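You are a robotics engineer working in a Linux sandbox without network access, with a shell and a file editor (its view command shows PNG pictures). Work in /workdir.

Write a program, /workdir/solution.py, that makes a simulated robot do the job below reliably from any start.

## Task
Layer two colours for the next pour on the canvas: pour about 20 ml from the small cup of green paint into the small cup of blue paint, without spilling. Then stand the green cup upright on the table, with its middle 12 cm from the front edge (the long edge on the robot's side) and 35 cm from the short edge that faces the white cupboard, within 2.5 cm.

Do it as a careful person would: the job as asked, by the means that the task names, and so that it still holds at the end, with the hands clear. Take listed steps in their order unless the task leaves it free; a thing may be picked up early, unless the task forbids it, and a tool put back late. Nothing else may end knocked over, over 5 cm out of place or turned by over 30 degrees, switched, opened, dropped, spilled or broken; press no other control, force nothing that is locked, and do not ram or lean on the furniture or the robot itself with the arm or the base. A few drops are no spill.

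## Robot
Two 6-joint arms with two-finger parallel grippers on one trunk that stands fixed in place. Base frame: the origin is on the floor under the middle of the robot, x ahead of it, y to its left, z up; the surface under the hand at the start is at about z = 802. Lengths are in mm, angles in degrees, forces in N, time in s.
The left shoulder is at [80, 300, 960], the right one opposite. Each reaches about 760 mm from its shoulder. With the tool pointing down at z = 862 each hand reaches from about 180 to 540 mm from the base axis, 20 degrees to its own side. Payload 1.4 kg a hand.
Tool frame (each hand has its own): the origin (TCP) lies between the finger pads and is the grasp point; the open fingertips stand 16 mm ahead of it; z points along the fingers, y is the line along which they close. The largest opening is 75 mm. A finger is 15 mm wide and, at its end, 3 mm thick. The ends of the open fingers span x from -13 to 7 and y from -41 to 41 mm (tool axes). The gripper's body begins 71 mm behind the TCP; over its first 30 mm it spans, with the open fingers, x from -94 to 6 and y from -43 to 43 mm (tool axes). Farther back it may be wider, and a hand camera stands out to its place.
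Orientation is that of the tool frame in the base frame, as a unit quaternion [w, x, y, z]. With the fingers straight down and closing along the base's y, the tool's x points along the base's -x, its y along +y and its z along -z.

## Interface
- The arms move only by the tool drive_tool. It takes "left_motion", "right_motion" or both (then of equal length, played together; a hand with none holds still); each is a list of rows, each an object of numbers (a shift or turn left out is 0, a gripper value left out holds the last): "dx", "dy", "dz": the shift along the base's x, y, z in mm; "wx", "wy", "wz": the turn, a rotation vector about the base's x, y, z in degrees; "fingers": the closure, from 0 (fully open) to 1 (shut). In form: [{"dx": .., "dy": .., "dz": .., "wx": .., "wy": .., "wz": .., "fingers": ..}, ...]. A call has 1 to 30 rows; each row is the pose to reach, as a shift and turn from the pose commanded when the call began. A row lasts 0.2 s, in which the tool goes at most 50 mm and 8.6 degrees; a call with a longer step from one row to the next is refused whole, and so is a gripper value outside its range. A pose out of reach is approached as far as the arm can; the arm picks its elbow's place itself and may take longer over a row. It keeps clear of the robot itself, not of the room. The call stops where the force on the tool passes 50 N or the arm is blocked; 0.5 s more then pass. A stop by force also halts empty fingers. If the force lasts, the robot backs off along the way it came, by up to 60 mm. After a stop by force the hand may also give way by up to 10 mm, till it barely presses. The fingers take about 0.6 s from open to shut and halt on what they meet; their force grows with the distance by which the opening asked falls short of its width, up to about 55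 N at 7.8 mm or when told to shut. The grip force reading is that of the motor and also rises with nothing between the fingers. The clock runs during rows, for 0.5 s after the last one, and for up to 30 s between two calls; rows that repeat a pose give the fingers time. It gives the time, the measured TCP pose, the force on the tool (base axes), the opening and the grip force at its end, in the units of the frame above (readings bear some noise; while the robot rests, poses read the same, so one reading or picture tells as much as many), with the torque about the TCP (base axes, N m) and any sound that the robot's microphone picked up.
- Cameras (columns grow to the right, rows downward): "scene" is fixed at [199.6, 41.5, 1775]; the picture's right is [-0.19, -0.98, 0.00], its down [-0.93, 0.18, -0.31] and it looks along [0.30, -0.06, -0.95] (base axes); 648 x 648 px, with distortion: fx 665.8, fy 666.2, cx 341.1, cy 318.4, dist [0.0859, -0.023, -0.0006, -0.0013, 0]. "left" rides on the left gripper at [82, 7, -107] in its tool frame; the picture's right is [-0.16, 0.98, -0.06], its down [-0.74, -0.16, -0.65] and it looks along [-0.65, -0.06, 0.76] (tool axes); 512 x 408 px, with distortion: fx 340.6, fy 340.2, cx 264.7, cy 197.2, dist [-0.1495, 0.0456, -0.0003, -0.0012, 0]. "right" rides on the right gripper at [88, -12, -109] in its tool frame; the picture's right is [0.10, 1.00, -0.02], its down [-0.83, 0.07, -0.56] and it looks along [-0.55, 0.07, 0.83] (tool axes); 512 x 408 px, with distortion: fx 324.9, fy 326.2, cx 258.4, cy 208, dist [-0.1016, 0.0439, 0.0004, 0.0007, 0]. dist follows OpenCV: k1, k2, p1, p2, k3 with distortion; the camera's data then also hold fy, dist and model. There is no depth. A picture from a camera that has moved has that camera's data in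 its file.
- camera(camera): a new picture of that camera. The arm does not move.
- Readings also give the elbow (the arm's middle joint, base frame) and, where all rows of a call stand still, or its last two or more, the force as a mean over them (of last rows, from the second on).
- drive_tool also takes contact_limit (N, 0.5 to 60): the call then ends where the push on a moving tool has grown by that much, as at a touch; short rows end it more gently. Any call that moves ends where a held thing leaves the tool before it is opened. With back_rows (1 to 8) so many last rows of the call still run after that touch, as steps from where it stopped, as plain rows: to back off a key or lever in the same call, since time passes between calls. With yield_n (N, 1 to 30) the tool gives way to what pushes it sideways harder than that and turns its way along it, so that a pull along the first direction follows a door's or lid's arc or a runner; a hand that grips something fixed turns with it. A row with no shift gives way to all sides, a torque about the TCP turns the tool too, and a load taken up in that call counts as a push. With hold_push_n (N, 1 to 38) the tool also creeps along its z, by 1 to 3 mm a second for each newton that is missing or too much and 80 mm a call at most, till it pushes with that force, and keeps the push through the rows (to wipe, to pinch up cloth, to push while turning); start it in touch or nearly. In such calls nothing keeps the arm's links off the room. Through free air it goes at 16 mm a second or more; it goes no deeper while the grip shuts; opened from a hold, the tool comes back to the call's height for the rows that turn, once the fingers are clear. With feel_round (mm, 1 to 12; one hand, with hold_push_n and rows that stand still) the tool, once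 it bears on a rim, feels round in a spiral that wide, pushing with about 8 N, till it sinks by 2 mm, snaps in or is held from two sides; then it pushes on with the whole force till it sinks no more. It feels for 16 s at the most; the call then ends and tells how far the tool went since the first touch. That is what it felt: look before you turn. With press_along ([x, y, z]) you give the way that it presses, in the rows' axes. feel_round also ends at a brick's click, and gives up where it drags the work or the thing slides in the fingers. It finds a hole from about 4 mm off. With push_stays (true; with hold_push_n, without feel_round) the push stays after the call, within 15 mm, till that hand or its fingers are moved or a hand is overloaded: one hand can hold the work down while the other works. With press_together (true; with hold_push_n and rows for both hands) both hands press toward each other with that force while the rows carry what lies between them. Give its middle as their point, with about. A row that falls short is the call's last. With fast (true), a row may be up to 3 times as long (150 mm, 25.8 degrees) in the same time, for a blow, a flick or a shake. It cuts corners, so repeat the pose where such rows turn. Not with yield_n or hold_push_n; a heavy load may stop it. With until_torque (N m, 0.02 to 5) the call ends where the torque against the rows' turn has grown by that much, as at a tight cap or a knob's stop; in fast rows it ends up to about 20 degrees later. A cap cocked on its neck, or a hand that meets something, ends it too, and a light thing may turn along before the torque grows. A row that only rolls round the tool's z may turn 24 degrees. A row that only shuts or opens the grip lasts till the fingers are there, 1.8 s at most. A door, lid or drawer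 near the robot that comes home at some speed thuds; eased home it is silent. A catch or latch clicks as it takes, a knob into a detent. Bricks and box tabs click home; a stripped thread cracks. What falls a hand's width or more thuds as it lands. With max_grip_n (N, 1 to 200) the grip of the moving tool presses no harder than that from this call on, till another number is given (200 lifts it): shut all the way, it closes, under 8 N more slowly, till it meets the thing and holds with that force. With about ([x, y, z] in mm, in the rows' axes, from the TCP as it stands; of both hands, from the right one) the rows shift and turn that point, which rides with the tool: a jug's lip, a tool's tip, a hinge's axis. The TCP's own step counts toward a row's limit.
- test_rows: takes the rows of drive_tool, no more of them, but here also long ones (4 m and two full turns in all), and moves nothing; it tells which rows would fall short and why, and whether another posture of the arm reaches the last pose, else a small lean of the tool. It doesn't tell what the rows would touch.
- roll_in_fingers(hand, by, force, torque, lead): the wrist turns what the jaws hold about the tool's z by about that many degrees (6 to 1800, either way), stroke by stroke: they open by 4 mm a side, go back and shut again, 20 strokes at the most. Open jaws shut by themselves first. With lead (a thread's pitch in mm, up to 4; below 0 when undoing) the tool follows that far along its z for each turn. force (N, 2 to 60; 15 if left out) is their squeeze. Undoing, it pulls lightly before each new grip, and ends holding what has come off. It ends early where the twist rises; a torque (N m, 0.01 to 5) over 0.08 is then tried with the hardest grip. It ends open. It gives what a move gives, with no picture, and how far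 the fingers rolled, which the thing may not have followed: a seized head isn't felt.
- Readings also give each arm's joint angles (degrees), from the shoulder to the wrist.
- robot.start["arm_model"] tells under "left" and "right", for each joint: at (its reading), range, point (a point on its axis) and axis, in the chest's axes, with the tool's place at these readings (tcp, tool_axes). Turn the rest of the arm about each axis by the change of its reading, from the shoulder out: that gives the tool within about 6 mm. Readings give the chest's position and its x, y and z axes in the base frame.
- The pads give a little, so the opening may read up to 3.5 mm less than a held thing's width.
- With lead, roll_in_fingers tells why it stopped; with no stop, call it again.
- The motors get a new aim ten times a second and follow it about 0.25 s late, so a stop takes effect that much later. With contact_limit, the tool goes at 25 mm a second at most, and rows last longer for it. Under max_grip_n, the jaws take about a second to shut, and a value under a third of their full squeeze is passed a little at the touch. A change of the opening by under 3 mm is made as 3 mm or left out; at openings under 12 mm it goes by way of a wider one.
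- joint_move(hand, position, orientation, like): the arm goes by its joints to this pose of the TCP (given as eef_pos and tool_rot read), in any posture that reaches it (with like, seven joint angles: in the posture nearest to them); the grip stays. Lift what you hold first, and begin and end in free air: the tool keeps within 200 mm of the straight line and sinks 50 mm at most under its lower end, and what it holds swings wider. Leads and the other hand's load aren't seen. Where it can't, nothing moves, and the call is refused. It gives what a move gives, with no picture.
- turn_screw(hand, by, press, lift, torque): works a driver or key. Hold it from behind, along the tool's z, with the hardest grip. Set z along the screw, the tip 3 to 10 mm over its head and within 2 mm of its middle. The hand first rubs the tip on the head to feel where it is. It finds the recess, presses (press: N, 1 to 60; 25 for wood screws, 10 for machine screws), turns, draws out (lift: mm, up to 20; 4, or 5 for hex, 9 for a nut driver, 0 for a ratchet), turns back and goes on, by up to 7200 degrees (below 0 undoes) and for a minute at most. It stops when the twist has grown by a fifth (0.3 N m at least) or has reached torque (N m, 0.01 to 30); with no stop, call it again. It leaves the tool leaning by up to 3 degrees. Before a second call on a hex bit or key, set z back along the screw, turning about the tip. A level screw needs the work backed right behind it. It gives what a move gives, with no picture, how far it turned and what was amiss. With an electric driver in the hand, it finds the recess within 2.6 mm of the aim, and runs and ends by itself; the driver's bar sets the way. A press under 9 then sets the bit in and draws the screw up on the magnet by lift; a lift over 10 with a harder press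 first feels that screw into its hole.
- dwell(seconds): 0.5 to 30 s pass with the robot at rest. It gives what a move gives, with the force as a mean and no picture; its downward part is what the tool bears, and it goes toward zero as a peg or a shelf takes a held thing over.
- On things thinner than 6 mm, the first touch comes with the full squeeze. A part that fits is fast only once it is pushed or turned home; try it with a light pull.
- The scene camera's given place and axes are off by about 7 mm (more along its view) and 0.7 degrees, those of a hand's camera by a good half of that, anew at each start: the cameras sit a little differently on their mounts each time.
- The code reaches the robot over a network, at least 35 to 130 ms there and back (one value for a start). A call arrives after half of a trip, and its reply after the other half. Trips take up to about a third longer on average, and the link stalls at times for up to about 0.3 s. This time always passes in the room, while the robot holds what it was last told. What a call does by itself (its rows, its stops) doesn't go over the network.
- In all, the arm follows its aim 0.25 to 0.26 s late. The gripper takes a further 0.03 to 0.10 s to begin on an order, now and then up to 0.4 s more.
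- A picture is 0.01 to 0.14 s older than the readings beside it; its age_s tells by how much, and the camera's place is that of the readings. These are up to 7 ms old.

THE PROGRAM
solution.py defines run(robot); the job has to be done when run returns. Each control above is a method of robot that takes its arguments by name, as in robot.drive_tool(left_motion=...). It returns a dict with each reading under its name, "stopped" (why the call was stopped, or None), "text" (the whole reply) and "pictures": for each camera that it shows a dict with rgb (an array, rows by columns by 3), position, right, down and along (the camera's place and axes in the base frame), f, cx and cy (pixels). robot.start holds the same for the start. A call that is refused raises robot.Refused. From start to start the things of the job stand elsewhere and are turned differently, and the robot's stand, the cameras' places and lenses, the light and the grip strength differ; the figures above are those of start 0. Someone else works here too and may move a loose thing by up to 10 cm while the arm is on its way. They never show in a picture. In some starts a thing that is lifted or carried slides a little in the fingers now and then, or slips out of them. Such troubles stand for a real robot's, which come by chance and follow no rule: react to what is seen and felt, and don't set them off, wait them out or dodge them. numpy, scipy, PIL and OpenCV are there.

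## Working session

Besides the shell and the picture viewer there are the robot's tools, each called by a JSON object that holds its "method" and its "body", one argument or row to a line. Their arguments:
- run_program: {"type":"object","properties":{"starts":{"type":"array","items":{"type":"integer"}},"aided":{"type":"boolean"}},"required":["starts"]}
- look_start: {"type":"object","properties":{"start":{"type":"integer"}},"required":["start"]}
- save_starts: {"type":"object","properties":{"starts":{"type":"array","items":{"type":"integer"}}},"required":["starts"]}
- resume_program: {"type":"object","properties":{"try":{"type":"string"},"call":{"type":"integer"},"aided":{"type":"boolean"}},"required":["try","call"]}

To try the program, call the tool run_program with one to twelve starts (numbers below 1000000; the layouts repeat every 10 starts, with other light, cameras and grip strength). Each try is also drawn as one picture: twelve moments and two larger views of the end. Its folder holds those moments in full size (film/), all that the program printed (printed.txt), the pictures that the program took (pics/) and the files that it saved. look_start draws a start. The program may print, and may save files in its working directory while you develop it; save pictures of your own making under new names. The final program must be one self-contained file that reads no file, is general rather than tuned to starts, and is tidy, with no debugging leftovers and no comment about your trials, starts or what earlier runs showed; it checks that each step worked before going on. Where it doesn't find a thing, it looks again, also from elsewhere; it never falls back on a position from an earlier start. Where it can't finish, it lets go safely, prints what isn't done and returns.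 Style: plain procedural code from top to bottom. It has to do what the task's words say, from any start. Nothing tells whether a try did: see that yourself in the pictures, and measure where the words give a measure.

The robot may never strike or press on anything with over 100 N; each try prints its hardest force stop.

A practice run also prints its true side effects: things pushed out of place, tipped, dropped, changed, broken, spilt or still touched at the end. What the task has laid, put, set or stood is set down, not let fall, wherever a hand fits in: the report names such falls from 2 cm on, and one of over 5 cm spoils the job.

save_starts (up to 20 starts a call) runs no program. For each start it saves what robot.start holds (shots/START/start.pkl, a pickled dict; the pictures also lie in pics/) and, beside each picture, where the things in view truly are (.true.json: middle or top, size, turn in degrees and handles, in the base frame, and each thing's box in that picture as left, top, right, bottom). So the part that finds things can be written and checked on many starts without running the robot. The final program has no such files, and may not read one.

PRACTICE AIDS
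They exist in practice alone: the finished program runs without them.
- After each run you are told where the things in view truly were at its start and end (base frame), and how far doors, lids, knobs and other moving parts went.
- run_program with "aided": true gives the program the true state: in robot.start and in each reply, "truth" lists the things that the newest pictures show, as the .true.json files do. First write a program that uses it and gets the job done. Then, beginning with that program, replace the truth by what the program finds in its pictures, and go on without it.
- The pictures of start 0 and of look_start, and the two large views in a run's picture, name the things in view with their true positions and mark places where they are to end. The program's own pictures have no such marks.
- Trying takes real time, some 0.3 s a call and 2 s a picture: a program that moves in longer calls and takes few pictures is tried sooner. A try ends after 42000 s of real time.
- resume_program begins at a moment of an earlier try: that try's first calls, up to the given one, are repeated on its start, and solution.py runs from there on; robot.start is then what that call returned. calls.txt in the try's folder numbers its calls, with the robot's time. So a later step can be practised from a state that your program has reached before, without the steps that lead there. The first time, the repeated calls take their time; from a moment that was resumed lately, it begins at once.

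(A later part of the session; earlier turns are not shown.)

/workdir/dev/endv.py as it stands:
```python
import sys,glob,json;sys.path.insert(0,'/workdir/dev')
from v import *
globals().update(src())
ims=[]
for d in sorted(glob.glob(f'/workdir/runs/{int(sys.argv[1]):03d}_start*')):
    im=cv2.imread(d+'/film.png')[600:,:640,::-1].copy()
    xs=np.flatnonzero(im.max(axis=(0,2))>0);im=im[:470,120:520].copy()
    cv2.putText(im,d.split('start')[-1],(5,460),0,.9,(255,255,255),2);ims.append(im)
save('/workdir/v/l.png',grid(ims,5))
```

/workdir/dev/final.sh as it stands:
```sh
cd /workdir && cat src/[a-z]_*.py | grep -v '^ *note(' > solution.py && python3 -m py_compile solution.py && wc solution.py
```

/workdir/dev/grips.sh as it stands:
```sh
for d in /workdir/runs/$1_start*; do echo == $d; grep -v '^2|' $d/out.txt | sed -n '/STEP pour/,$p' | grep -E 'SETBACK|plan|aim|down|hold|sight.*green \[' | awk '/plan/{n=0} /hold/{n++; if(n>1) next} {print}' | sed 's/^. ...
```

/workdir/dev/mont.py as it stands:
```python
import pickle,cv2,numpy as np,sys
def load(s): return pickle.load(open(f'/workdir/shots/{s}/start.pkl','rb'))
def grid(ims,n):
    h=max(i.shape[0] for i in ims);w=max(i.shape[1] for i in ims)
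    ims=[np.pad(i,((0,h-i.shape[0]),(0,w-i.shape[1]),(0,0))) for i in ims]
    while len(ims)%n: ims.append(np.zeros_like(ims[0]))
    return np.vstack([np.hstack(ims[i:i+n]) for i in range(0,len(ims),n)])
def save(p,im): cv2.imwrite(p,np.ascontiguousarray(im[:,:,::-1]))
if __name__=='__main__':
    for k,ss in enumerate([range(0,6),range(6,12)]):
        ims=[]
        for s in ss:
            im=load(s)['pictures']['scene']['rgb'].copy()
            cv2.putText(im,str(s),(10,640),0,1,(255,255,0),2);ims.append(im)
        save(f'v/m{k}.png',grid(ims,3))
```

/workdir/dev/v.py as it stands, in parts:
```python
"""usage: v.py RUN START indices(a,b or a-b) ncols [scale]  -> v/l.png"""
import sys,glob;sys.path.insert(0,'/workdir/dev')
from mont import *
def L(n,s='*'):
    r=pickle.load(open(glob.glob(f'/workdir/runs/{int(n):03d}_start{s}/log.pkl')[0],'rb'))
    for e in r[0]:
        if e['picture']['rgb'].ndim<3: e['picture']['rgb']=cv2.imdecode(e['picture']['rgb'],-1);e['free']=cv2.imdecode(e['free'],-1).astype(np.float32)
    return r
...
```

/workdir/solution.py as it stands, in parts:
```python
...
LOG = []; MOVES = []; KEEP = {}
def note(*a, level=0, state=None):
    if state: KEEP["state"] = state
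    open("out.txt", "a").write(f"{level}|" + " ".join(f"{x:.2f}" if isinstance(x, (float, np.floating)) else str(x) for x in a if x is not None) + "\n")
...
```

```bash
cd /workdir && sh dev/grips.sh 028
```

```text
== /workdir/runs/028_start210
plan right -1 37 16 cost 2.70 room 30.95 [16.4 63.9 50.5 11.  86.4  8.6]
  sight right 32 green [ 3.3 -2.8  0.1] [1.1 0. ] 0.96 0.96
  aim [ 1.2 -0.9  0.1]
  sight right 34 green [ 2.1 -2.7  0.6] [ 0.9 -0.2] 0.93 0.58
  aim [ 2.  -2.4  0.5]
  sight right 36 green [ 2.2 -2.2  0.9] [-0.4 -0.5] 0.96 0.91
  aim [ 0.9 -0.9  0.3]
  down [-2.3 -0.8 -2.4] [-0.1  0.4  0.1] 49.10 ( [702.0, -57.0, 828.0], 0, [802.0, 854.0])
  hold 37 6.10 [ 2.  -2.8  1.7] [ 0.4 -2.   0. ] 0.96  [700.0, -59.0, 829.0], 2, [802.0, 856.0])
  sight right 54 green [-3.6 -0.7  1.1] [0.5 0.2] 0.98 0.98
== /workdir/runs/028_start218
plan right -1 31 15 cost 6.28 room 16.77 [ 21.9  69.8  44.5  10.1 104.8  14.2]
  sight right 32 green [ 7.8  3.2 -0.2] [ 0.2 -0.5] 0.81 0.81
  aim [4.  1.2 0. ]
  sight right 34 green [  2.  -13.4   8.1] [-0.1 -0.1] 0.87 0.53
  aim [  2.8 -10.4   6.9]
  sight right 36 green [ 3.7 -5.   4.8] [-0.8 -0.6] 0.91 0.85
  aim [ 1.6 -1.8  2.2]
  down [-1.  -0.5 -1.8] [-0.1  0.4  0. ] 40.10 ( [714.0, -39.0, 823.0], 0, [797.0, 849.0])
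  hold 37 6.80 [ 1.1 -3.   3.4] [ 1.8 -1.9 -0. ] 0.88  [714.0, -44.0, 824.0], 2, [796.0, 852.0])
  sight right 52 green [ 1.7 -2.5  0.8] [1.2 1. ] 0.99 0.87
  sight left 55 green [-4.5  0.3 -3.5] [-1.  -0.7] 0.92 0.41
== /workdir/runs/028_start219
plan right -1 29 12 cost 14.25 room 5.16 [ 22.1  67.6  45.8   1.9 102.8  19.4]
  sight right 32 green [ 4.9  3.6 -0.4] [-0.4  0. ] 0.87 0.87
  aim [ 2.1  1.3 -0.1]
  sight right 34 green [ 3.7 -0.3  1.3] [-0.5  0.6] 0.93 0.65
  aim [2.9 0.1 1. ]
  sight right 36 green [ 2.1 -2.3  0.5] [-0.7  1.1] 0.88 0.83
  aim [ 1.6 -0.3  0.3]
  down [-0.5  0.7  3.1] [ 0.1  0.3 -0.1] 39.80 ( [745.0, -25.0, 835.0], 0, [809.0, 861.0])
  hold 37 4.70 [ 7.  -0.3 -0.3] [ 1.6 -4.2  0. ] 0.82  [740.0, -26.0, 837.0], 5, [807.0, 867.0])
plan right -1 45 18 cost 0.00 room 40.92 [21.8 45.5 78.3  6.9 78.3  4.1]
  sight right 42 green [-4.7 -0.8  1.6] [1.1 0.7] 0.99 0.99
  aim [-1.6 -0.1  0.9]
  sight right 44 green [-0.1 -4.1  0.3] [0.2 0.5] 0.89 0.60
  aim [-0.6 -3.   0.4]
  sight right 46 green [-1.9 -3.6 -0.4] [-1.  -3.3] 0.85 0.79
  aim [-1.1 -1.7 -0.5]
  down [1.5 1.2 3. ] [-0.1  0.   0.1] 79.30 ( [581.0, -21.0, 835.0], 0, [809.0, 861.0])
  hold 47 5.60 [ 3.6 -1.8  0.3] [ 1.   0.3 -0. ] 0.90  [585.0, -21.0, 836.0], 1, [809.0, 862.0])
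  sight right 64 green [-2.9 -2.   4.1] [0.8 0.8] 0.98 0.94
  sight left 67 green [-6.8  1.8  2.5] [-0.9  0.1] 0.98 0.42
== /workdir/runs/028_start221
plan left 1 29 12 cost 13.29 room 10.32 [ 22.6  69.3  42.9   2.5 102.8  16.6]
  sight left 29 green [ 4.3  0.7 -3.2] [-0.9 -0.2] 0.93 0.93
  aim [ 1.6  0.2 -1. ]
  sight left 31 green [5.1 3.5 1.4] [ 0.7 -1.9] 0.84 0.52
  aim [4.5 3.1 0.9]
  sight left 33 green [ 2.5  2.9 -1.4] [-1.4  0.1] 0.89 0.84
  aim [ 1.3  1.2 -0.6]
  down [ 1.5  0.  -0.2] [-0.2  0.3  0. ] 36.50 ( [742.0, 23.0, 826.0], 0, [799.0, 852.0])
  hold 34 4.60 [-0.2 -3.2  1.8] [-7.5  2.1  0. ] 0.94  [735.0, 23.0, 829.0], 8, [798.0, 860.0])
plan right -1 45 18 cost 0.35 room 47.82 [18.4 62.9 47.4 21.4 78.5  2.8]
  sight right 39 green [ 0.9 -1.5  2. ] [0.5 0.4] 0.98 0.98
  aim [ 0.4 -0.5  0.7]
  sight right 41 green [ 4.7 -2.1  0.2] [0.1 0.6] 0.98 0.72
  aim [ 3.3 -1.8  0.3]
  sight right 43 green [ 0.9 -0.3 -1.7] [-0.4  0.7] 0.91 0.83
  aim [ 0.7 -0.4 -0.8]
  down [ 0.9 -2.8 -0.8] [ 0.1  0.5 -0.6] 44.40 ( [657.0, -33.0, 826.0], 0, [799.0, 852.0])
  hold 44 6.10 [ 1.9 -3.1  2.8] [-0.  -0.8 -0. ] 0.90  [661.0, -38.0, 826.0], 1, [799.0, 854.0])
  sight right 59 green [ 1.5 -1.1  0.7] [0.3 0.7] 0.99 0.99
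== /workdir/runs/028_start38
plan right -1 31 15 cost 6.02 room 15.13 [ 21.8  69.1  45.6   9.6 105.   14.3]
  sight right 32 green [ 6.4  4.2 -1.6] [ 0.5 -0.5] 0.96 0.96
  aim [ 2.1  1.1 -0.4]
  sight right 34 green [  1.3 -11.2   7.3] [-0.1 -0.3] 0.90 0.62
  aim [ 2.1 -7.5  5.6]
  sight right 36 green [ 2.9 -4.9  5. ] [-1.2 -0.9] 0.96 0.90
  aim [ 1.3 -1.7  2.3]
  down [-0.6 -2.5 -2.7] [-0.3  0.4 -0.2] 41.60 ( [714.0, -39.0, 823.0], 0, [797.0, 849.0])
  hold 37 5.40 [ 3.5 -0.8 -0.5] [ 2.3 -0.7  0. ] 0.91  [714.0, -43.0, 824.0], 2, [796.0, 851.0])
plan right -1 45 18 cost 1.55 room 47.64 [22.5 63.  48.4 26.  98.1 14.9]
  sight right 42 green [-0.4  0.4 -0.4] [0.9 0.6] 0.99 0.99
  aim [-0.2 -0.   0.2]
  sight right 44 green [ 1.  -2.  -0.8] [0.3 0.1] 0.94 0.67
  aim [ 1.1 -1.4 -0.5]
  sight right 46 green [ 1.3 -0.  -0.9] [ 0.7 -0. ] 0.92 0.86
  aim [ 1.1  0.4 -0.5]
  down [ 1.4 -1.2  0.9] [ 0.3 -0.2  0.1] 46.80 ( [647.0, -29.0, 823.0], 0, [797.0, 849.0])
  hold 47 5.50 [ 0.9 -3.2  1.5] [-0.1  0.6  0. ] 0.89  [649.0, -33.0, 823.0], 0, [797.0, 850.0])
  sight right 62 green [-0.5 -1.5 -2. ] [1.4 0.7] 0.96 0.92
  sight left 65 green [-6.9  3.3 -7.1] [-0.6 -0.1] 0.93 0.56
```

```bash
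cd /workdir && sh dev/final.sh && cp solution.py dev/solution_run029.py && grep -c "note(\|LOG\|truth\|open(" solution.py
```

```text
 1238  7379 59119 solution.py
0
```

{"method": "run_program", "body": {
  "starts": [3410,3521,3632,3743,3854,3965,4076,4187,4298,4309]
}}

```text
start 3410: the program ran to its end; ended at 170 s after 100 calls; force stops 0; side effects: none; picture: runs/029_start3410/film.png
truly, at the start (base frame, mm): green paint cup middle [702.0, -57.0, 828.0], turned -149.0 degrees; blue paint cup middle [481.0, 63.0, 828.0], turned -93.0 degrees; painting table middle [803.0, 292.0, 402.0], turned -96.0 degrees; sponge middle [528.0, -430.0, 818.0]; scale tare button middle [592.0, -370.0, 821.0], slid to -0.0 (shut 0.0, open 2.0); scale middle [622.0, -273.0, 811.0], turned -49.0 degrees; water spray bottle middle [697.0, -492.0, 907.0], turned -69.0 degrees; orange pot lid middle [754.0, -381.0, 844.0], turned to -0.0 degrees (shut 0.0, open 130.0); orange-lidded pot middle [755.0, -380.0, 822.0], turned -47.0 degrees; clear mixing cup middle [831.0, -316.0, 828.0], turned -99.0 degrees; clear mixing cup middle [828.0, -219.0, 828.0], turned -98.0 degrees
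truly, at the end (base frame, mm): green paint cup middle [379.0, -162.0, 828.0], turned -137.0 degrees; blue paint cup middle [481.0, 63.0, 828.0], turned -93.0 degrees; painting table middle [803.0, 292.0, 402.0], turned -96.0 degrees; sponge middle [528.0, -430.0, 818.0]; scale tare button middle [592.0, -370.0, 821.0], slid to -0.0 (shut 0.0, open 2.0); scale middle [622.0, -273.0, 811.0], turned -49.0 degrees; water spray bottle middle [697.0, -492.0, 907.0], turned -69.0 degrees; orange pot lid middle [754.0, -381.0, 844.0], turned to -0.0 degrees (shut 0.0, open 130.0); orange-lidded pot middle [755.0, -380.0, 822.0], turned -47.0 degrees
truly, parts that move: scale tare button slides from 0 (shut) to 2 (open) mm: -0 at the start, -0 to -0 on the way, -0 at the end; orange pot lid turns from 0 (shut) to 130 (open) degrees: -0 at the start, -0 to -0 on the way, -0 at the end; purple pot lid turns from 0 (shut) to 130 (open) degrees: -0 at the start, -0 to -0 on the way, -0 at the end; spray bottle trigger turns from 0 (shut) to 20 (open) degrees: -0 at the start, -0 to -0 on the way, -0 at the end
Poured about 20 ml.
The green cup stands 10 mm from its place.

start 3521: the program ran to its end; ended at 268 s after 164 calls; force stops 0; side effects: none; picture: runs/029_start3521/film.png
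truly, at the start (base frame, mm): green paint cup middle [742.0, 23.0, 826.0], turned -107.0 degrees; blue paint cup middle [498.0, 130.0, 826.0], turned 157.0 degrees; painting table middle [825.0, 336.0, 399.0], turned -92.0 degrees; sponge middle [596.0, -427.0, 816.0]; scale tare button middle [641.0, -340.0, 818.0], slid to -0.0 (shut 0.0, open 2.0); scale middle [673.0, -243.0, 808.0], turned -51.0 degrees; water spray bottle middle [785.0, -415.0, 904.0], turned -59.0 degrees; orange pot lid middle [829.0, -354.0, 841.0], turned to -0.0 degrees (shut 0.0, open 130.0); orange-lidded pot middle [830.0, -353.0, 819.0], turned -74.0 degrees
truly, at the end (base frame, mm): green paint cup middle [434.0, -154.0, 826.0], turned -102.0 degrees; blue paint cup middle [498.0, 130.0, 826.0], turned 157.0 degrees; painting table middle [825.0, 336.0, 399.0], turned -92.0 degrees; sponge middle [596.0, -427.0, 816.0]; scale tare button middle [641.0, -340.0, 818.0], slid to -0.0 (shut 0.0, open 2.0); scale middle [673.0, -243.0, 808.0], turned -51.0 degrees; spray bottle trigger middle [770.0, -390.0, 966.0], turned to -0.0 degrees (shut 0.0, open 20.0)
truly, parts that move: scale tare button slides from 0 (shut) to 2 (open) mm: -0 at the start, -0 to -0 on the way, -0 at the end; orange pot lid turns from 0 (shut) to 130 (open) degrees: -0 at the start, -0 to -0 on the way, -0 at the end; spray bottle trigger turns from 0 (shut) to 20 (open) degrees: -0 at the start, -0 to -0 on the way, -0 at the end
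Poured about 22 ml.
Setback: the green cup stands 15 mm from its place.
The green cup stands 6 mm from its place.

start 3632: the program ran to its end; ended at 174 s after 104 calls; force stops 0; side effects: none; picture: runs/029_start3632/film.png
truly, at the start (base frame, mm): green paint cup middle [702.0, -64.0, 823.0], turned -54.0 degrees; blue paint cup middle [532.0, 59.0, 823.0], turned 57.0 degrees; painting table middle [836.0, 251.0, 397.0], turned -95.0 degrees; scale tare button middle [586.0, -226.0, 816.0], slid to -0.0 (shut 0.0, open 2.0); sponge middle [548.0, -494.0, 813.0]; scale middle [680.0, -265.0, 806.0], turned -145.0 degrees; orange pot lid middle [813.0, -408.0, 839.0], turned to -0.0 degrees (shut 0.0, open 130.0); orange-lidded pot middle [814.0, -407.0, 817.0], turned -66.0 degrees
truly, at the end (base frame, mm): green paint cup middle [422.0, -213.0, 823.0], turned -65.0 degrees; blue paint cup middle [532.0, 59.0, 823.0], turned 57.0 degrees; painting table middle [836.0, 251.0, 397.0], turned -95.0 degrees; sponge middle [548.0, -494.0, 813.0]; scale tare button middle [586.0, -226.0, 816.0], slid to -0.0 (shut 0.0, open 2.0); scale middle [680.0, -265.0, 806.0], turned -145.0 degrees
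truly, parts that move: scale tare button slides from 0 (shut) to 2 (open) mm: -0 at the start, -0 to -0 on the way, -0 at the end; orange pot lid turns from 0 (shut) to 130 (open) degrees: -0 at the start, -0 to -0 on the way, -0 at the end; spray bottle trigger turns from 0 (shut) to 20 (open) degrees: -0 at the start, -0 to -0 on the way, -0 at the end
Poured about 24 ml.
The green cup stands 9 mm from its place.

start 3743: the program ran to its end; ended at 155 s after 97 calls; force stops 0; side effects: none; picture: runs/029_start3743/film.png
truly, at the start (base frame, mm): green paint cup middle [644.0, -19.0, 824.0], turned 36.0 degrees; blue paint cup middle [531.0, 59.0, 824.0], turned 137.0 degrees; painting table middle [840.0, 321.0, 398.0], turned -92.0 degrees; scale tare button middle [586.0, -242.0, 817.0], slid to -0.0 (shut 0.0, open 2.0); scale middle [684.0, -214.0, 807.0], turned -107.0 degrees; sponge middle [688.0, -420.0, 814.0]; water spray bottle middle [802.0, -421.0, 903.0], turned -83.0 degrees; wet canvas middle [823.0, 354.0, 815.0], turned -59.0 degrees; orange pot lid middle [841.0, -341.0, 840.0], turned to -0.0 degrees (shut 0.0, open 130.0)
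truly, at the end (base frame, mm): green paint cup middle [444.0, -165.0, 824.0], turned 20.0 degrees; blue paint cup middle [531.0, 59.0, 824.0], turned 137.0 degrees; painting table middle [840.0, 321.0, 398.0], turned -92.0 degrees; scale tare button middle [586.0, -242.0, 817.0], slid to -0.0 (shut 0.0, open 2.0); sponge middle [688.0, -420.0, 814.0]; scale middle [684.0, -214.0, 807.0], turned -107.0 degrees
truly, parts that move: scale tare button slides from 0 (shut) to 2 (open) mm: -0 at the start, -0 to -0 on the way, -0 at the end; orange pot lid turns from 0 (shut) to 130 (open) degrees: -0 at the start, -0 to -0 on the way, -0 at the end
Poured about 19 ml.
The green cup stands 7 mm from its place.

start 3854: the program ran to its end; ended at 222 s after 132 calls; force stops 0; side effects: none; picture: runs/029_start3854/film.png
truly, at the start (base frame, mm): green paint cup middle [696.0, 99.0, 826.0], turned -23.0 degrees; blue paint cup middle [568.0, 147.0, 826.0], turned -140.0 degrees; painting table middle [809.0, 433.0, 400.0], turned -86.0 degrees; scale tare button middle [648.0, -245.0, 819.0], slid to -0.0 (shut 0.0, open 2.0); sponge middle [657.0, -341.0, 816.0]; scale middle [703.0, -158.0, 809.0], turned -65.0 degrees; spray bottle trigger middle [823.0, -332.0, 967.0], turned to -0.0 degrees (shut 0.0, open 20.0); water spray bottle middle [826.0, -361.0, 905.0], turned -83.0 degrees
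truly, at the end (base frame, mm): green paint cup middle [468.0, -93.0, 826.0], turned -94.0 degrees; blue paint cup middle [568.0, 147.0, 826.0], turned -140.0 degrees; painting table middle [809.0, 433.0, 400.0], turned -86.0 degrees; scale tare button middle [648.0, -245.0, 819.0], slid to -0.0 (shut 0.0, open 2.0); sponge middle [657.0, -341.0, 816.0]; scale middle [703.0, -158.0, 809.0], turned -65.0 degrees
truly, parts that move: scale tare button slides from 0 (shut) to 2 (open) mm: -0 at the start, -0 to -0 on the way, -0 at the end; spray bottle trigger turns from 0 (shut) to 20 (open) degrees: -0 at the start, -0 to -0 on the way, -0 at the end; orange pot lid turns from 0 (shut) to 130 (open) degrees: -0 at the start, -0 to -0 on the way, -0 at the end
Poured about 21 ml.
The green cup stands 4 mm from its place.

start 3965: the program ran to its end; ended at 176 s after 103 calls; force stops 0; side effects: none; picture: runs/029_start3965/film.png
truly, at the start (base frame, mm): green paint cup middle [694.0, -96.0, 831.0], turned 71.0 degrees; blue paint cup middle [488.0, 51.0, 831.0], turned 4.0 degrees; painting table middle [840.0, 248.0, 405.0], turned -94.0 degrees; scale tare button middle [615.0, -395.0, 824.0], slid to -0.0 (shut 0.0, open 2.0); scale middle [684.0, -320.0, 814.0], turned -75.0 degrees; sponge middle [661.0, -500.0, 821.0]; spray bottle trigger middle [756.0, -479.0, 972.0], turned to -0.0 degrees (shut 0.0, open 20.0); water spray bottle middle [770.0, -504.0, 910.0], turned -61.0 degrees
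truly, at the end (base frame, mm): green paint cup middle [427.0, -224.0, 831.0], turned 65.0 degrees; blue paint cup middle [488.0, 51.0, 831.0], turned 4.0 degrees; painting table middle [840.0, 248.0, 405.0], turned -94.0 degrees; scale tare button middle [615.0, -395.0, 824.0], slid to -0.0 (shut 0.0, open 2.0); scale middle [684.0, -320.0, 814.0], turned -75.0 degrees; sponge middle [661.0, -500.0, 821.0]
truly, parts that move: scale tare button slides from 0 (shut) to 2 (open) mm: -0 at the start, -0 to -0 on the way, -0 at the end; spray bottle trigger turns from 0 (shut) to 20 (open) degrees: -0 at the start, -0 to -0 on the way, -0 at the end; orange pot lid turns from 0 (shut) to 130 (open) degrees: -0 at the start, -0 to -0 on the way, -0 at the end
Poured about 19 ml.
The green cup stands 3 mm from its place.

start 4076: the program ran to its end; ended at 163 s after 101 calls; force stops 0; side effects: none; picture: runs/029_start4076/film.png
truly, at the start (base frame, mm): green paint cup middle [647.0, 39.0, 832.0], turned -37.0 degrees; blue paint cup middle [521.0, 118.0, 832.0], turned -88.0 degrees; painting table middle [764.0, 402.0, 405.0], turned -84.0 degrees; scale tare button middle [601.0, -200.0, 824.0], slid to -0.0 (shut 0.0, open 2.0); sponge middle [685.0, -321.0, 822.0]; scale middle [688.0, -146.0, 814.0], turned -91.0 degrees; water spray bottle middle [794.0, -355.0, 910.0], turned -110.0 degrees; spray bottle trigger middle [804.0, -328.0, 972.0], turned to -0.0 degrees (shut 0.0, open 20.0); wet canvas middle [787.0, 463.0, 823.0], turned -48.0 degrees
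truly, at the end (base frame, mm): green paint cup middle [442.0, -133.0, 832.0], turned -50.0 degrees; blue paint cup middle [521.0, 118.0, 832.0], turned -88.0 degrees; painting table middle [764.0, 402.0, 405.0], turned -84.0 degrees; scale tare button middle [601.0, -200.0, 824.0], slid to -0.0 (shut 0.0, open 2.0); sponge middle [685.0, -321.0, 822.0]; scale middle [688.0, -146.0, 814.0], turned -91.0 degrees
truly, parts that move: scale tare button slides from 0 (shut) to 2 (open) mm: -0 at the start, -0 to -0 on the way, -0 at the end; spray bottle trigger turns from 0 (shut) to 20 (open) degrees: -0 at the start, -0 to -0 on the way, -0 at the end; orange pot lid turns from 0 (shut) to 130 (open) degrees: -0 at the start, -0 to -0 on the way, -0 at the end
Poured about 26 ml.
The green cup stands 6 mm from its place.

start 4187: the program ran to its end; ended at 182 s after 107 calls; force stops 0; side effects: none; picture: runs/029_start4187/film.png
truly, at the start (base frame, mm): green paint cup middle [713.0, -13.0, 822.0], turned 104.0 degrees; blue paint cup middle [523.0, 127.0, 822.0], turned -17.0 degrees; painting table middle [792.0, 314.0, 396.0], turned -93.0 degrees; scale tare button middle [560.0, -152.0, 815.0], slid to -0.0 (shut 0.0, open 2.0); sponge middle [591.0, -419.0, 812.0]; scale middle [655.0, -189.0, 805.0], turned -144.0 degrees; water spray bottle middle [751.0, -448.0, 901.0], turned -120.0 degrees; spray bottle trigger middle [766.0, -423.0, 963.0], turned to -0.0 degrees (shut 0.0, open 20.0); orange pot lid middle [828.0, -384.0, 838.0], turned to -0.0 degrees (shut 0.0, open 130.0); orange-lidded pot middle [830.0, -385.0, 816.0], turned -123.0 degrees
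truly, at the end (base frame, mm): green paint cup middle [382.0, -166.0, 822.0], turned 126.0 degrees; blue paint cup middle [523.0, 127.0, 822.0], turned -17.0 degrees; painting table middle [792.0, 314.0, 396.0], turned -93.0 degrees; sponge middle [591.0, -419.0, 812.0]; scale tare button middle [560.0, -152.0, 815.0], slid to -0.0 (shut 0.0, open 2.0); scale middle [655.0, -189.0, 805.0], turned -144.0 degrees; spray bottle trigger middle [766.0, -423.0, 963.0], turned to -0.0 degrees (shut 0.0, open 20.0); water spray bottle middle [751.0, -448.0, 901.0], turned -120.0 degrees
truly, parts that move: scale tare button slides from 0 (shut) to 2 (open) mm: -0 at the start, -0 to -0 on the way, -0 at the end; spray bottle trigger turns from 0 (shut) to 20 (open) degrees: -0 at the start, -0 to -0 on the way, -0 at the end; orange pot lid turns from 0 (shut) to 130 (open) degrees: -0 at the start, -0 to -0 on the way, -0 at the end
Poured about 22 ml.
The green cup stands 2 mm from its place.

start 4298: the program ran to its end; ended at 240 s after 138 calls; force stops 0; side effects: none; picture: runs/029_start4298/film.png
truly, at the start (base frame, mm): green paint cup middle [714.0, -39.0, 823.0], turned -97.0 degrees; blue paint cup middle [441.0, 71.0, 823.0], turned 46.0 degrees; painting table middle [784.0, 287.0, 397.0], turned -93.0 degrees; scale tare button middle [566.0, -303.0, 816.0], slid to -0.0 (shut 0.0, open 2.0); sponge middle [529.0, -463.0, 813.0]; scale middle [620.0, -216.0, 806.0], turned -64.0 degrees; water spray bottle middle [769.0, -468.0, 902.0], turned -142.0 degrees; wet canvas middle [823.0, 261.0, 814.0], turned -97.0 degrees; clear mixing cup middle [837.0, -307.0, 823.0], turned -88.0 degrees
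truly, at the end (base frame, mm): green paint cup middle [385.0, -195.0, 823.0], turned -65.0 degrees; blue paint cup middle [441.0, 71.0, 823.0], turned 46.0 degrees; painting table middle [784.0, 287.0, 397.0], turned -93.0 degrees; scale tare button middle [566.0, -303.0, 816.0], slid to -0.0 (shut 0.0, open 2.0); sponge middle [529.0, -463.0, 813.0]; scale middle [620.0, -216.0, 806.0], turned -64.0 degrees
truly, parts that move: scale tare button slides from 0 (shut) to 2 (open) mm: -0 at the start, -0 to -0 on the way, -0 at the end; orange pot lid turns from 0 (shut) to 130 (open) degrees: -0 at the start, -0 to -0 on the way, -0 at the end; spray bottle trigger turns from 0 (shut) to 20 (open) degrees: -0 at the start, -0 to -0 on the way, -0 at the end
Poured about 22 ml.
The green cup stands 5 mm from its place.

start 4309: the program ran to its end; ended at 230 s after 135 calls; force stops 0; side effects: none; picture: runs/029_start4309/film.png
truly, at the start (base frame, mm): green paint cup middle [745.0, -25.0, 835.0], turned -104.0 degrees; blue paint cup middle [480.0, 125.0, 835.0], turned 128.0 degrees; painting table middle [864.0, 282.0, 409.0], turned -97.0 degrees; scale tare button middle [563.0, -186.0, 828.0], slid to -0.0 (shut 0.0, open 2.0); sponge middle [579.0, -433.0, 825.0]; scale middle [664.0, -204.0, 818.0], turned -132.0 degrees; spray bottle trigger middle [710.0, -450.0, 976.0], turned to -0.0 degrees (shut 0.0, open 20.0); water spray bottle middle [721.0, -476.0, 914.0], turned -67.0 degrees; orange pot lid middle [825.0, -402.0, 851.0], turned to -0.0 degrees (shut 0.0, open 130.0); orange-lidded pot middle [826.0, -403.0, 829.0], turned -126.0 degrees
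truly, at the end (base frame, mm): green paint cup middle [434.0, -173.0, 835.0], turned -63.0 degrees; blue paint cup middle [480.0, 125.0, 835.0], turned 128.0 degrees; painting table middle [864.0, 282.0, 409.0], turned -97.0 degrees; sponge middle [579.0, -433.0, 825.0]; scale tare button middle [563.0, -186.0, 828.0], slid to -0.0 (shut 0.0, open 2.0); spray bottle trigger middle [710.0, -450.0, 976.0], turned to -0.0 degrees (shut 0.0, open 20.0); scale middle [664.0, -204.0, 818.0], turned -132.0 degrees; water spray bottle middle [721.0, -476.0, 914.0], turned -67.0 degrees
truly, parts that move: scale tare button slides from 0 (shut) to 2 (open) mm: -0 at the start, -0 to -0 on the way, -0 at the end; spray bottle trigger turns from 0 (shut) to 20 (open) degrees: -0 at the start, -0 to -0 on the way, -0 at the end; orange pot lid turns from 0 (shut) to 130 (open) degrees: -0 at the start, -0 to -0 on the way, -0 at the end
Poured about 20 ml.
The green cup stands 7 mm from its place.
```

```bash
cd /workdir && ls dev; grep -l -i "scale" dev/*.py; cat dev/weigh*.py 2>/dev/null | head -50; python3 dev/endv.py 29; python3 -c "
import cv2;i=cv2.imread('v/l.png');cv2.imwrite('v/end29.png',cv2.resize(i,None,fx=.8,fy=.8,interpolation=cv2.INTER_AREA))"
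```

```text
b.sh
cam0.py
crop.py
dbg.py
ds.py
e1.py
e2.py
e3.py
e4.py
e5.py
e6.py
ed.py
endv.py
ev.py
final.sh
goals.json
goals.py
grips.sh
lag.py
lag2.py
lag3.py
lev0.py
lib0.py
mont.py
obs.pkl
pz.py
sh.py
shape.py
solution_run025.py
solution_run026.py
solution_run029.py
src_old
stale.py
sum.py
t1.py
t10.py
t11.py
t12.py
t13.py
t2.py
t3.py
t4.py
t5.py
t6.py
t7.py
t8.py
t9.py
tab.py
v.py
vl.py
x1.py
x2.py
x3.py
x4.py
x5.py
x6.py
dev/shape.py
dev/solution_run025.py
dev/solution_run026.py
dev/solution_run029.py
dev/tab.py
dev/v.py
dev/x6.py
```

View /workdir/v/end29.png

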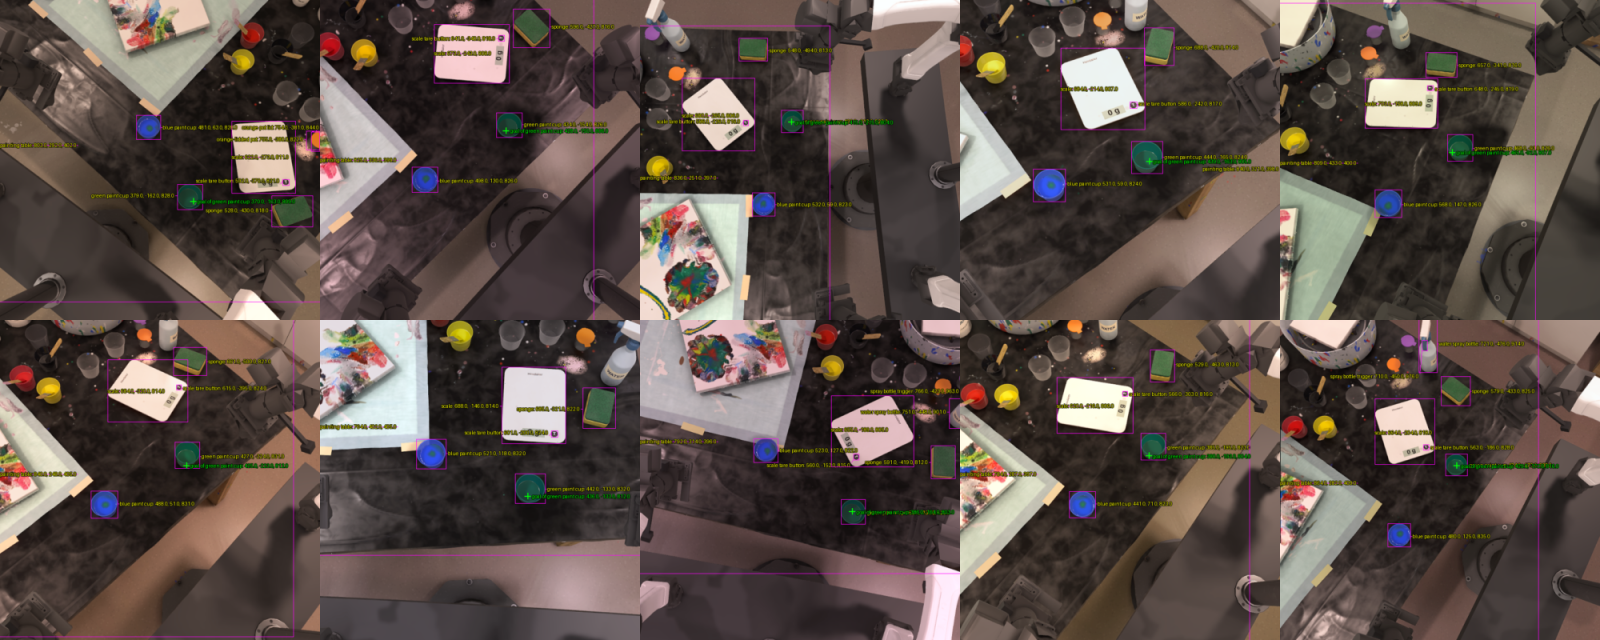

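```bash
cd /workdir && cat dev/x6.py; ls -d runs/019* runs/020* runs/021*; for d in runs/02[2-8]_start*; do echo "${d#runs/} $(grep -h '^0|levels' $d/out.txt | awk '{printf "%s ", $NF}') $(grep -h tipped $d/out.txt | sed 's/.*asked \(\S*\) got \(\S*\).*\], \([0-9]*\), .*/\1 \2 \3/')"; done | sed 's/\(.*start[0-9]*\)\([0-9]\) /\2 \1\2 /' | sort
```

```text
DO_POUR = False
_pour = pour
def pour(state):
    if DO_POUR: _pour(state)
def measure_goal(state):
    ends = find_edge(look(state, "scene"), frame([310, 0, state["table"]], rot([0, 0, 180])), 150, (-400, 400), 14)
    along = unit(ends[1] - ends[0])
    state["front"] = frame(ends[0] - along * ends[0, 1] / along[1], np.c_[np.cross(along, UP), along, UP])
def stand_at_goal(state):
    T = {x["name"]: x for x in state["start"]["truth"]}
    if not state["grip"]: take_green(state, False); note("V", volume_left(state))
    p = np.array(T["scale"]["centre"]) + state["cups"]["blue"] - T["blue paint cup"]["centre"]
    p += 25 * unit(np.subtract(T["scale"]["centre"], T["scale tare button"]["centre"]))
    p[2] = state["table"] + np.ptp(T["scale"]["foot_top_z"])
    h = state["grip"]["hand"]; put_down(state, p)
    move(state, h, viewpoint(state, h, p - [60, 0, 0], bearing(state, h, p), 62, 280)); wait(state, 2); look(state, h); note("SCALE", len(LOG) - 1)
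    park(state, h)
def run(robot):
    try: _run(robot)
    finally: pickle.dump((LOG, {k: v for k, v in robot.start.items() if k != "pictures"}, MOVES, {}), open("log.pkl", "wb"))
runs/019_start13
runs/019_start15
runs/020_start15
runs/021_start13
runs/021_start15
0 022_start10 46.71 27.27  60.54 60.23 60
0 025_start100  
0 026_start210  
0 028_start210 52.01 31.40  57.46 57.26 58
1 022_start21 55.48 33.32  55.59 55.46 56
1 022_start31 55.83 33.32  55.41 55.04 55
1 025_start101  
1 026_start211  
1 026_start221  
1 028_start221 46.37 26.33  60.75 60.63 61
2 023_start32 48.06 26.33  59.72 59.63 59
2 024_start32 48.40 48.06 28.85  59.52 59.40 59
2 025_start102  
2 026_start212  
3 023_start33 52.70 53.74 28.22  57.08 56.84 57
3 025_start103  
3 026_start213  
4 022_start14 50.63 30.44  58.23 57.79 57
4 024_start34 57.94 57.23 37.22  54.33 54.03 54
4 025_start104  
4 026_start214  
5 023_start35 50.29 50.29 29.17  58.43 58.31 58
5 025_start105  
5 026_start215  
6 022_start16 61.84 40.51  52.42 52.38 53
6 023_start36 44.18 44.51 24.15  62.13 61.84 62
6 025_start106  
6 026_start216  
7 022_start27 58.82 38.20  53.89 53.65 54
7 024_start37 46.20 46.20 25.71  60.86 60.55 61
7 025_start107  
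7 026_start217  
8 024_start38 44.51 44.68 24.15  61.92 61.88 62
8 025_start108  
8 026_start218  
8 026_start228  
8 027_start218 47.21 27.27  60.23 59.94 60
8 028_start218 47.21 22.91  60.23 60.25 61
8 028_start38 44.85 25.39  61.70 61.45 62
9 022_start19 44.85 25.08  61.70 61.42 61
9 022_start29 60.41 38.53  53.11 52.93 53
9 025_start109  
9 026_start219  
9 027_start219 60.41 39.19  53.11 53.05 53
9 028_start219 60.06 39.85  53.28 53.31 53grep: runs/025_start100/out.txt: No such file or directory
grep: runs/025_start100/out.txt: No such file or directory
grep: runs/025_start101/out.txt: No such file or directory
grep: runs/025_start101/out.txt: No such file or directory
grep: runs/025_start102/out.txt: No such file or directory
grep: runs/025_start102/out.txt: No such file or directory
grep: runs/025_start103/out.txt: No such file or directory
grep: runs/025_start103/out.txt: No such file or directory
grep: runs/025_start104/out.txt: No such file or directory
grep: runs/025_start104/out.txt: No such file or directory
grep: runs/025_start105/out.txt: No such file or directory
grep: runs/025_start105/out.txt: No such file or directory
grep: runs/025_start106/out.txt: No such file or directory
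grep: runs/025_start106/out.txt: No such file or directory
grep: runs/025_start107/out.txt: No such file or directory
grep: runs/025_start107/out.txt: No such file or directory
grep: runs/025_start108/out.txt: No such file or directory
grep: runs/025_start108/out.txt: No such file or directory
grep: runs/025_start109/out.txt: No such file or directory
grep: runs/025_start109/out.txt: No such file or directory
grep: runs/026_start210/out.txt: No such file or directory
grep: runs/026_start210/out.txt: No such file or directory
grep: runs/026_start211/out.txt: No such file or directory
grep: runs/026_start211/out.txt: No such file or directory
grep: runs/026_start212/out.txt: No such file or directory
grep: runs/026_start212/out.txt: No such file or directory
grep: runs/026_start213/out.txt: No such file or directory
grep: runs/026_start213/out.txt: No such file or directory
grep: runs/026_start214/out.txt: No such file or directory
grep: runs/026_start214/out.txt: No such file or directory
grep: runs/026_start215/out.txt: No such file or directory
grep: runs/026_start215/out.txt: No such file or directory
grep: runs/026_start216/out.txt: No such file or directory
grep: runs/026_start216/out.txt: No such file or directory
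grep: runs/026_start217/out.txt: No such file or directory
grep: runs/026_start217/out.txt: No such file or directory
grep: runs/026_start218/out.txt: No such file or directory
grep: runs/026_start218/out.txt: No such file or directory
grep: runs/026_start219/out.txt: No such file or directory
grep: runs/026_start219/out.txt: No such file or directory
grep: runs/026_start221/out.txt: No such file or directory
grep: runs/026_start221/out.txt: No such file or directory
grep: runs/026_start228/out.txt: No such file or directory
grep: runs/026_start228/out.txt: No such file or directory
```

```bash
cd /workdir && sed 's/DO_POUR = False/DO_POUR = True/; s/^def measure_goal/def unused_measure_goal/' dev/x6.py > dev/x7.py && cat src/[a-z]_*.py dev/dbg.py dev/x7.py > solution.py && python3 -m py_compile solution.py
```

```text
(no output)
```

{"method": "run_program", "body": {
  "starts": [4076,3632],
  "aided": true
}}

```text
start 4076: the program ran to its end; ended at 161 s after 99 calls; force stops 0; side effects: none; picture: runs/030_start4076/film.png
truly, at the start (base frame, mm): green paint cup middle [647.0, 39.0, 832.0], turned -37.0 degrees; blue paint cup middle [521.0, 118.0, 832.0], turned -88.0 degrees; painting table middle [764.0, 402.0, 405.0], turned -84.0 degrees; scale tare button middle [601.0, -200.0, 824.0], slid to -0.0 (shut 0.0, open 2.0); sponge middle [685.0, -321.0, 822.0]; scale middle [688.0, -146.0, 814.0], turned -91.0 degrees; water spray bottle middle [794.0, -355.0, 910.0], turned -110.0 degrees; spray bottle trigger middle [804.0, -328.0, 972.0], turned to -0.0 degrees (shut 0.0, open 20.0); wet canvas middle [787.0, 463.0, 823.0], turned -48.0 degrees
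truly, at the end (base frame, mm): green paint cup middle [708.0, -133.0, 850.0], turned -56.0 degrees; blue paint cup middle [521.0, 118.0, 832.0], turned -88.0 degrees; painting table middle [764.0, 402.0, 405.0], turned -84.0 degrees; scale tare button middle [601.0, -200.0, 824.0], slid to -0.0 (shut 0.0, open 2.0); sponge middle [685.0, -321.0, 822.0]
truly, parts that move: scale tare button slides from 0 (shut) to 2 (open) mm: -0 at the start, -0 to -0 on the way, -0 at the end; spray bottle trigger turns from 0 (shut) to 20 (open) degrees: -0 at the start, -0 to -0 on the way, -0 at the end; orange pot lid turns from 0 (shut) to 130 (open) degrees: -0 at the start, -0 to -0 on the way, -0 at the end
Poured about 25 ml.

start 3632: the program ran to its end; ended at 223 s after 134 calls; force stops 0; side effects: none; picture: runs/030_start3632/film.png
truly, at the start (base frame, mm): green paint cup middle [702.0, -64.0, 823.0], turned -54.0 degrees; blue paint cup middle [532.0, 59.0, 823.0], turned 57.0 degrees; painting table middle [836.0, 251.0, 397.0], turned -95.0 degrees; scale tare button middle [586.0, -226.0, 816.0], slid to -0.0 (shut 0.0, open 2.0); sponge middle [548.0, -494.0, 813.0]; scale middle [680.0, -265.0, 806.0], turned -145.0 degrees; orange pot lid middle [813.0, -408.0, 839.0], turned to -0.0 degrees (shut 0.0, open 130.0); orange-lidded pot middle [814.0, -407.0, 817.0], turned -66.0 degrees
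truly, at the end (base frame, mm): green paint cup middle [709.0, -277.0, 841.0], turned -91.0 degrees; blue paint cup middle [532.0, 59.0, 823.0], turned 57.0 degrees; painting table middle [836.0, 251.0, 397.0], turned -95.0 degrees; sponge middle [548.0, -494.0, 813.0]; scale tare button middle [586.0, -226.0, 816.0], slid to -0.0 (shut 0.0, open 2.0); scale middle [680.0, -265.0, 806.0], turned -145.0 degrees
truly, parts that move: scale tare button slides from 0 (shut) to 2 (open) mm: -0 at the start, -0 to -0 on the way, -0 at the end; orange pot lid turns from 0 (shut) to 130 (open) degrees: -0 at the start, -0 to -0 on the way, -0 at the end; spray bottle trigger turns from 0 (shut) to 20 (open) degrees: -0 at the start, -0 to -0 on the way, -0 at the end; purple pot lid turns from 0 (shut) to 130 (open) degrees: -0 at the start, -0 to -0 on the way, -0 at the end
Poured about 22 ml.
```

```bash
cd /workdir && cat src/[a-z]_*.py dev/dbg.py dev/x6.py > solution.py && python3 -m py_compile solution.py
```

```text
(no output)
```

{"method": "run_program", "body": {
  "starts": [4076,3632],
  "aided": true
}}

```text
start 4076: the program ran to its end; ended at 98 s after 60 calls; force stops 0; side effects: none; picture: runs/031_start4076/film.png
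truly, at the start (base frame, mm): green paint cup middle [647.0, 39.0, 832.0], turned -37.0 degrees; blue paint cup middle [521.0, 118.0, 832.0], turned -88.0 degrees; painting table middle [764.0, 402.0, 405.0], turned -84.0 degrees; scale tare button middle [601.0, -200.0, 824.0], slid to -0.0 (shut 0.0, open 2.0); sponge middle [685.0, -321.0, 822.0]; scale middle [688.0, -146.0, 814.0], turned -91.0 degrees; water spray bottle middle [794.0, -355.0, 910.0], turned -110.0 degrees; spray bottle trigger middle [804.0, -328.0, 972.0], turned to -0.0 degrees (shut 0.0, open 20.0); wet canvas middle [787.0, 463.0, 823.0], turned -48.0 degrees
truly, at the end (base frame, mm): green paint cup middle [710.0, -131.0, 850.0], turned -58.0 degrees; blue paint cup middle [521.0, 118.0, 832.0], turned -88.0 degrees; painting table middle [764.0, 402.0, 405.0], turned -84.0 degrees; scale tare button middle [601.0, -200.0, 824.0], slid to -0.0 (shut 0.0, open 2.0); sponge middle [685.0, -321.0, 822.0]
truly, parts that move: scale tare button slides from 0 (shut) to 2 (open) mm: -0 at the start, -0 to -0 on the way, -0 at the end; spray bottle trigger turns from 0 (shut) to 20 (open) degrees: -0 at the start, -0 to -0 on the way, -0 at the end; orange pot lid turns from 0 (shut) to 130 (open) degrees: -0 at the start, -0 to -0 on the way, -0 at the end

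start 3632: the program ran to its end; ended at 104 s after 61 calls; force stops 0; side effects: none; picture: runs/031_start3632/film.png
truly, at the start (base frame, mm): green paint cup middle [702.0, -64.0, 823.0], turned -54.0 degrees; blue paint cup middle [532.0, 59.0, 823.0], turned 57.0 degrees; painting table middle [836.0, 251.0, 397.0], turned -95.0 degrees; scale tare button middle [586.0, -226.0, 816.0], slid to -0.0 (shut 0.0, open 2.0); sponge middle [548.0, -494.0, 813.0]; scale middle [680.0, -265.0, 806.0], turned -145.0 degrees; orange pot lid middle [813.0, -408.0, 839.0], turned to -0.0 degrees (shut 0.0, open 130.0); orange-lidded pot middle [814.0, -407.0, 817.0], turned -66.0 degrees
truly, at the end (base frame, mm): green paint cup middle [711.0, -274.0, 841.0], turned -75.0 degrees; blue paint cup middle [532.0, 59.0, 823.0], turned 57.0 degrees; painting table middle [836.0, 251.0, 397.0], turned -95.0 degrees; scale tare button middle [586.0, -226.0, 816.0], slid to -0.0 (shut 0.0, open 2.0); sponge middle [548.0, -494.0, 813.0]; scale middle [680.0, -265.0, 806.0], turned -145.0 degrees
truly, parts that move: scale tare button slides from 0 (shut) to 2 (open) mm: -0 at the start, -0 to -0 on the way, -0 at the end; orange pot lid turns from 0 (shut) to 130 (open) degrees: -0 at the start, -0 to -0 on the way, -0 at the end; spray bottle trigger turns from 0 (shut) to 20 (open) degrees: -0 at the start, -0 to -0 on the way, -0 at the end; purple pot lid turns from 0 (shut) to 130 (open) degrees: -0 at the start, -0 to -0 on the way, -0 at the end
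```

```bash
cd /workdir && cp dev/solution_run029.py solution.py && for d in runs/030_* runs/031_*; do echo == $d; grep -E '^0\|(levels|tipped|POURED|SCALE|SETB)' $d/out.txt | cut -c1-160; done; python3 - <<'EOF'
import sys,re;sys.path.insert(0,'/workdir/dev')
from v import *
ims=[]
for s in (4076,3632):
    for r in (31,30):
        i=int(re.findall(r'SCALE (\d+)',open(f'runs/0{r}_start{s}/out.txt').read())[-1])
        im=L(r,s)[0][i]['picture']['rgb'][::-1,::-1][120:,50:460].copy();cv2.putText(im,f"{s} {'before' if r==31 else 'after'}",(5,22),0,.7,(255,255,0),2);ims.append(im)
save('v/l.png',grid(ims,4))
EOF
```

```text
== runs/030_start3632
0|levels [23.8 23.2 23.8 24.8 24.2 25.  25.2 23.2 23.9 24.4 24.4 23.8 23.8 24.2 23.2 24.4 24.5 23.9 24.4] 58.64
0|tipped 54 asked 53.98 got 53.90 keep 38.64 ('TRUE', [557.0, 27.0, 897.0], 54, [850.0, 944.0])
0|levels [16.4 16.1 16.1] 36.56
0|POURED 22.08
0|SCALE 61
== runs/030_start4076
0|levels [23.5 23.5 23.8 24.1 23.9 23.6 23.5 24.2 24.4 23.8 23.4] 57.23
0|tipped 41 asked 54.69 got 54.47 keep 37.23 ('TRUE', [550.0, 92.0, 905.0], 55, [852.0, 958.0])
0|levels [14.9 14.5 14.5] 32.36
0|POURED 24.87
0|SCALE 48
== runs/031_start3632
0|levels [23.9 23.4 23.5 24.2 23.9 24.4 23.8 24.4 24.4 23.9] 57.58
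0|SCALE 27
== runs/031_start4076
0|levels [24.  24.2 24.1 24.1 24.1 23.6 24.1 23.9 23.5] 58.29
0|SCALE 27
```

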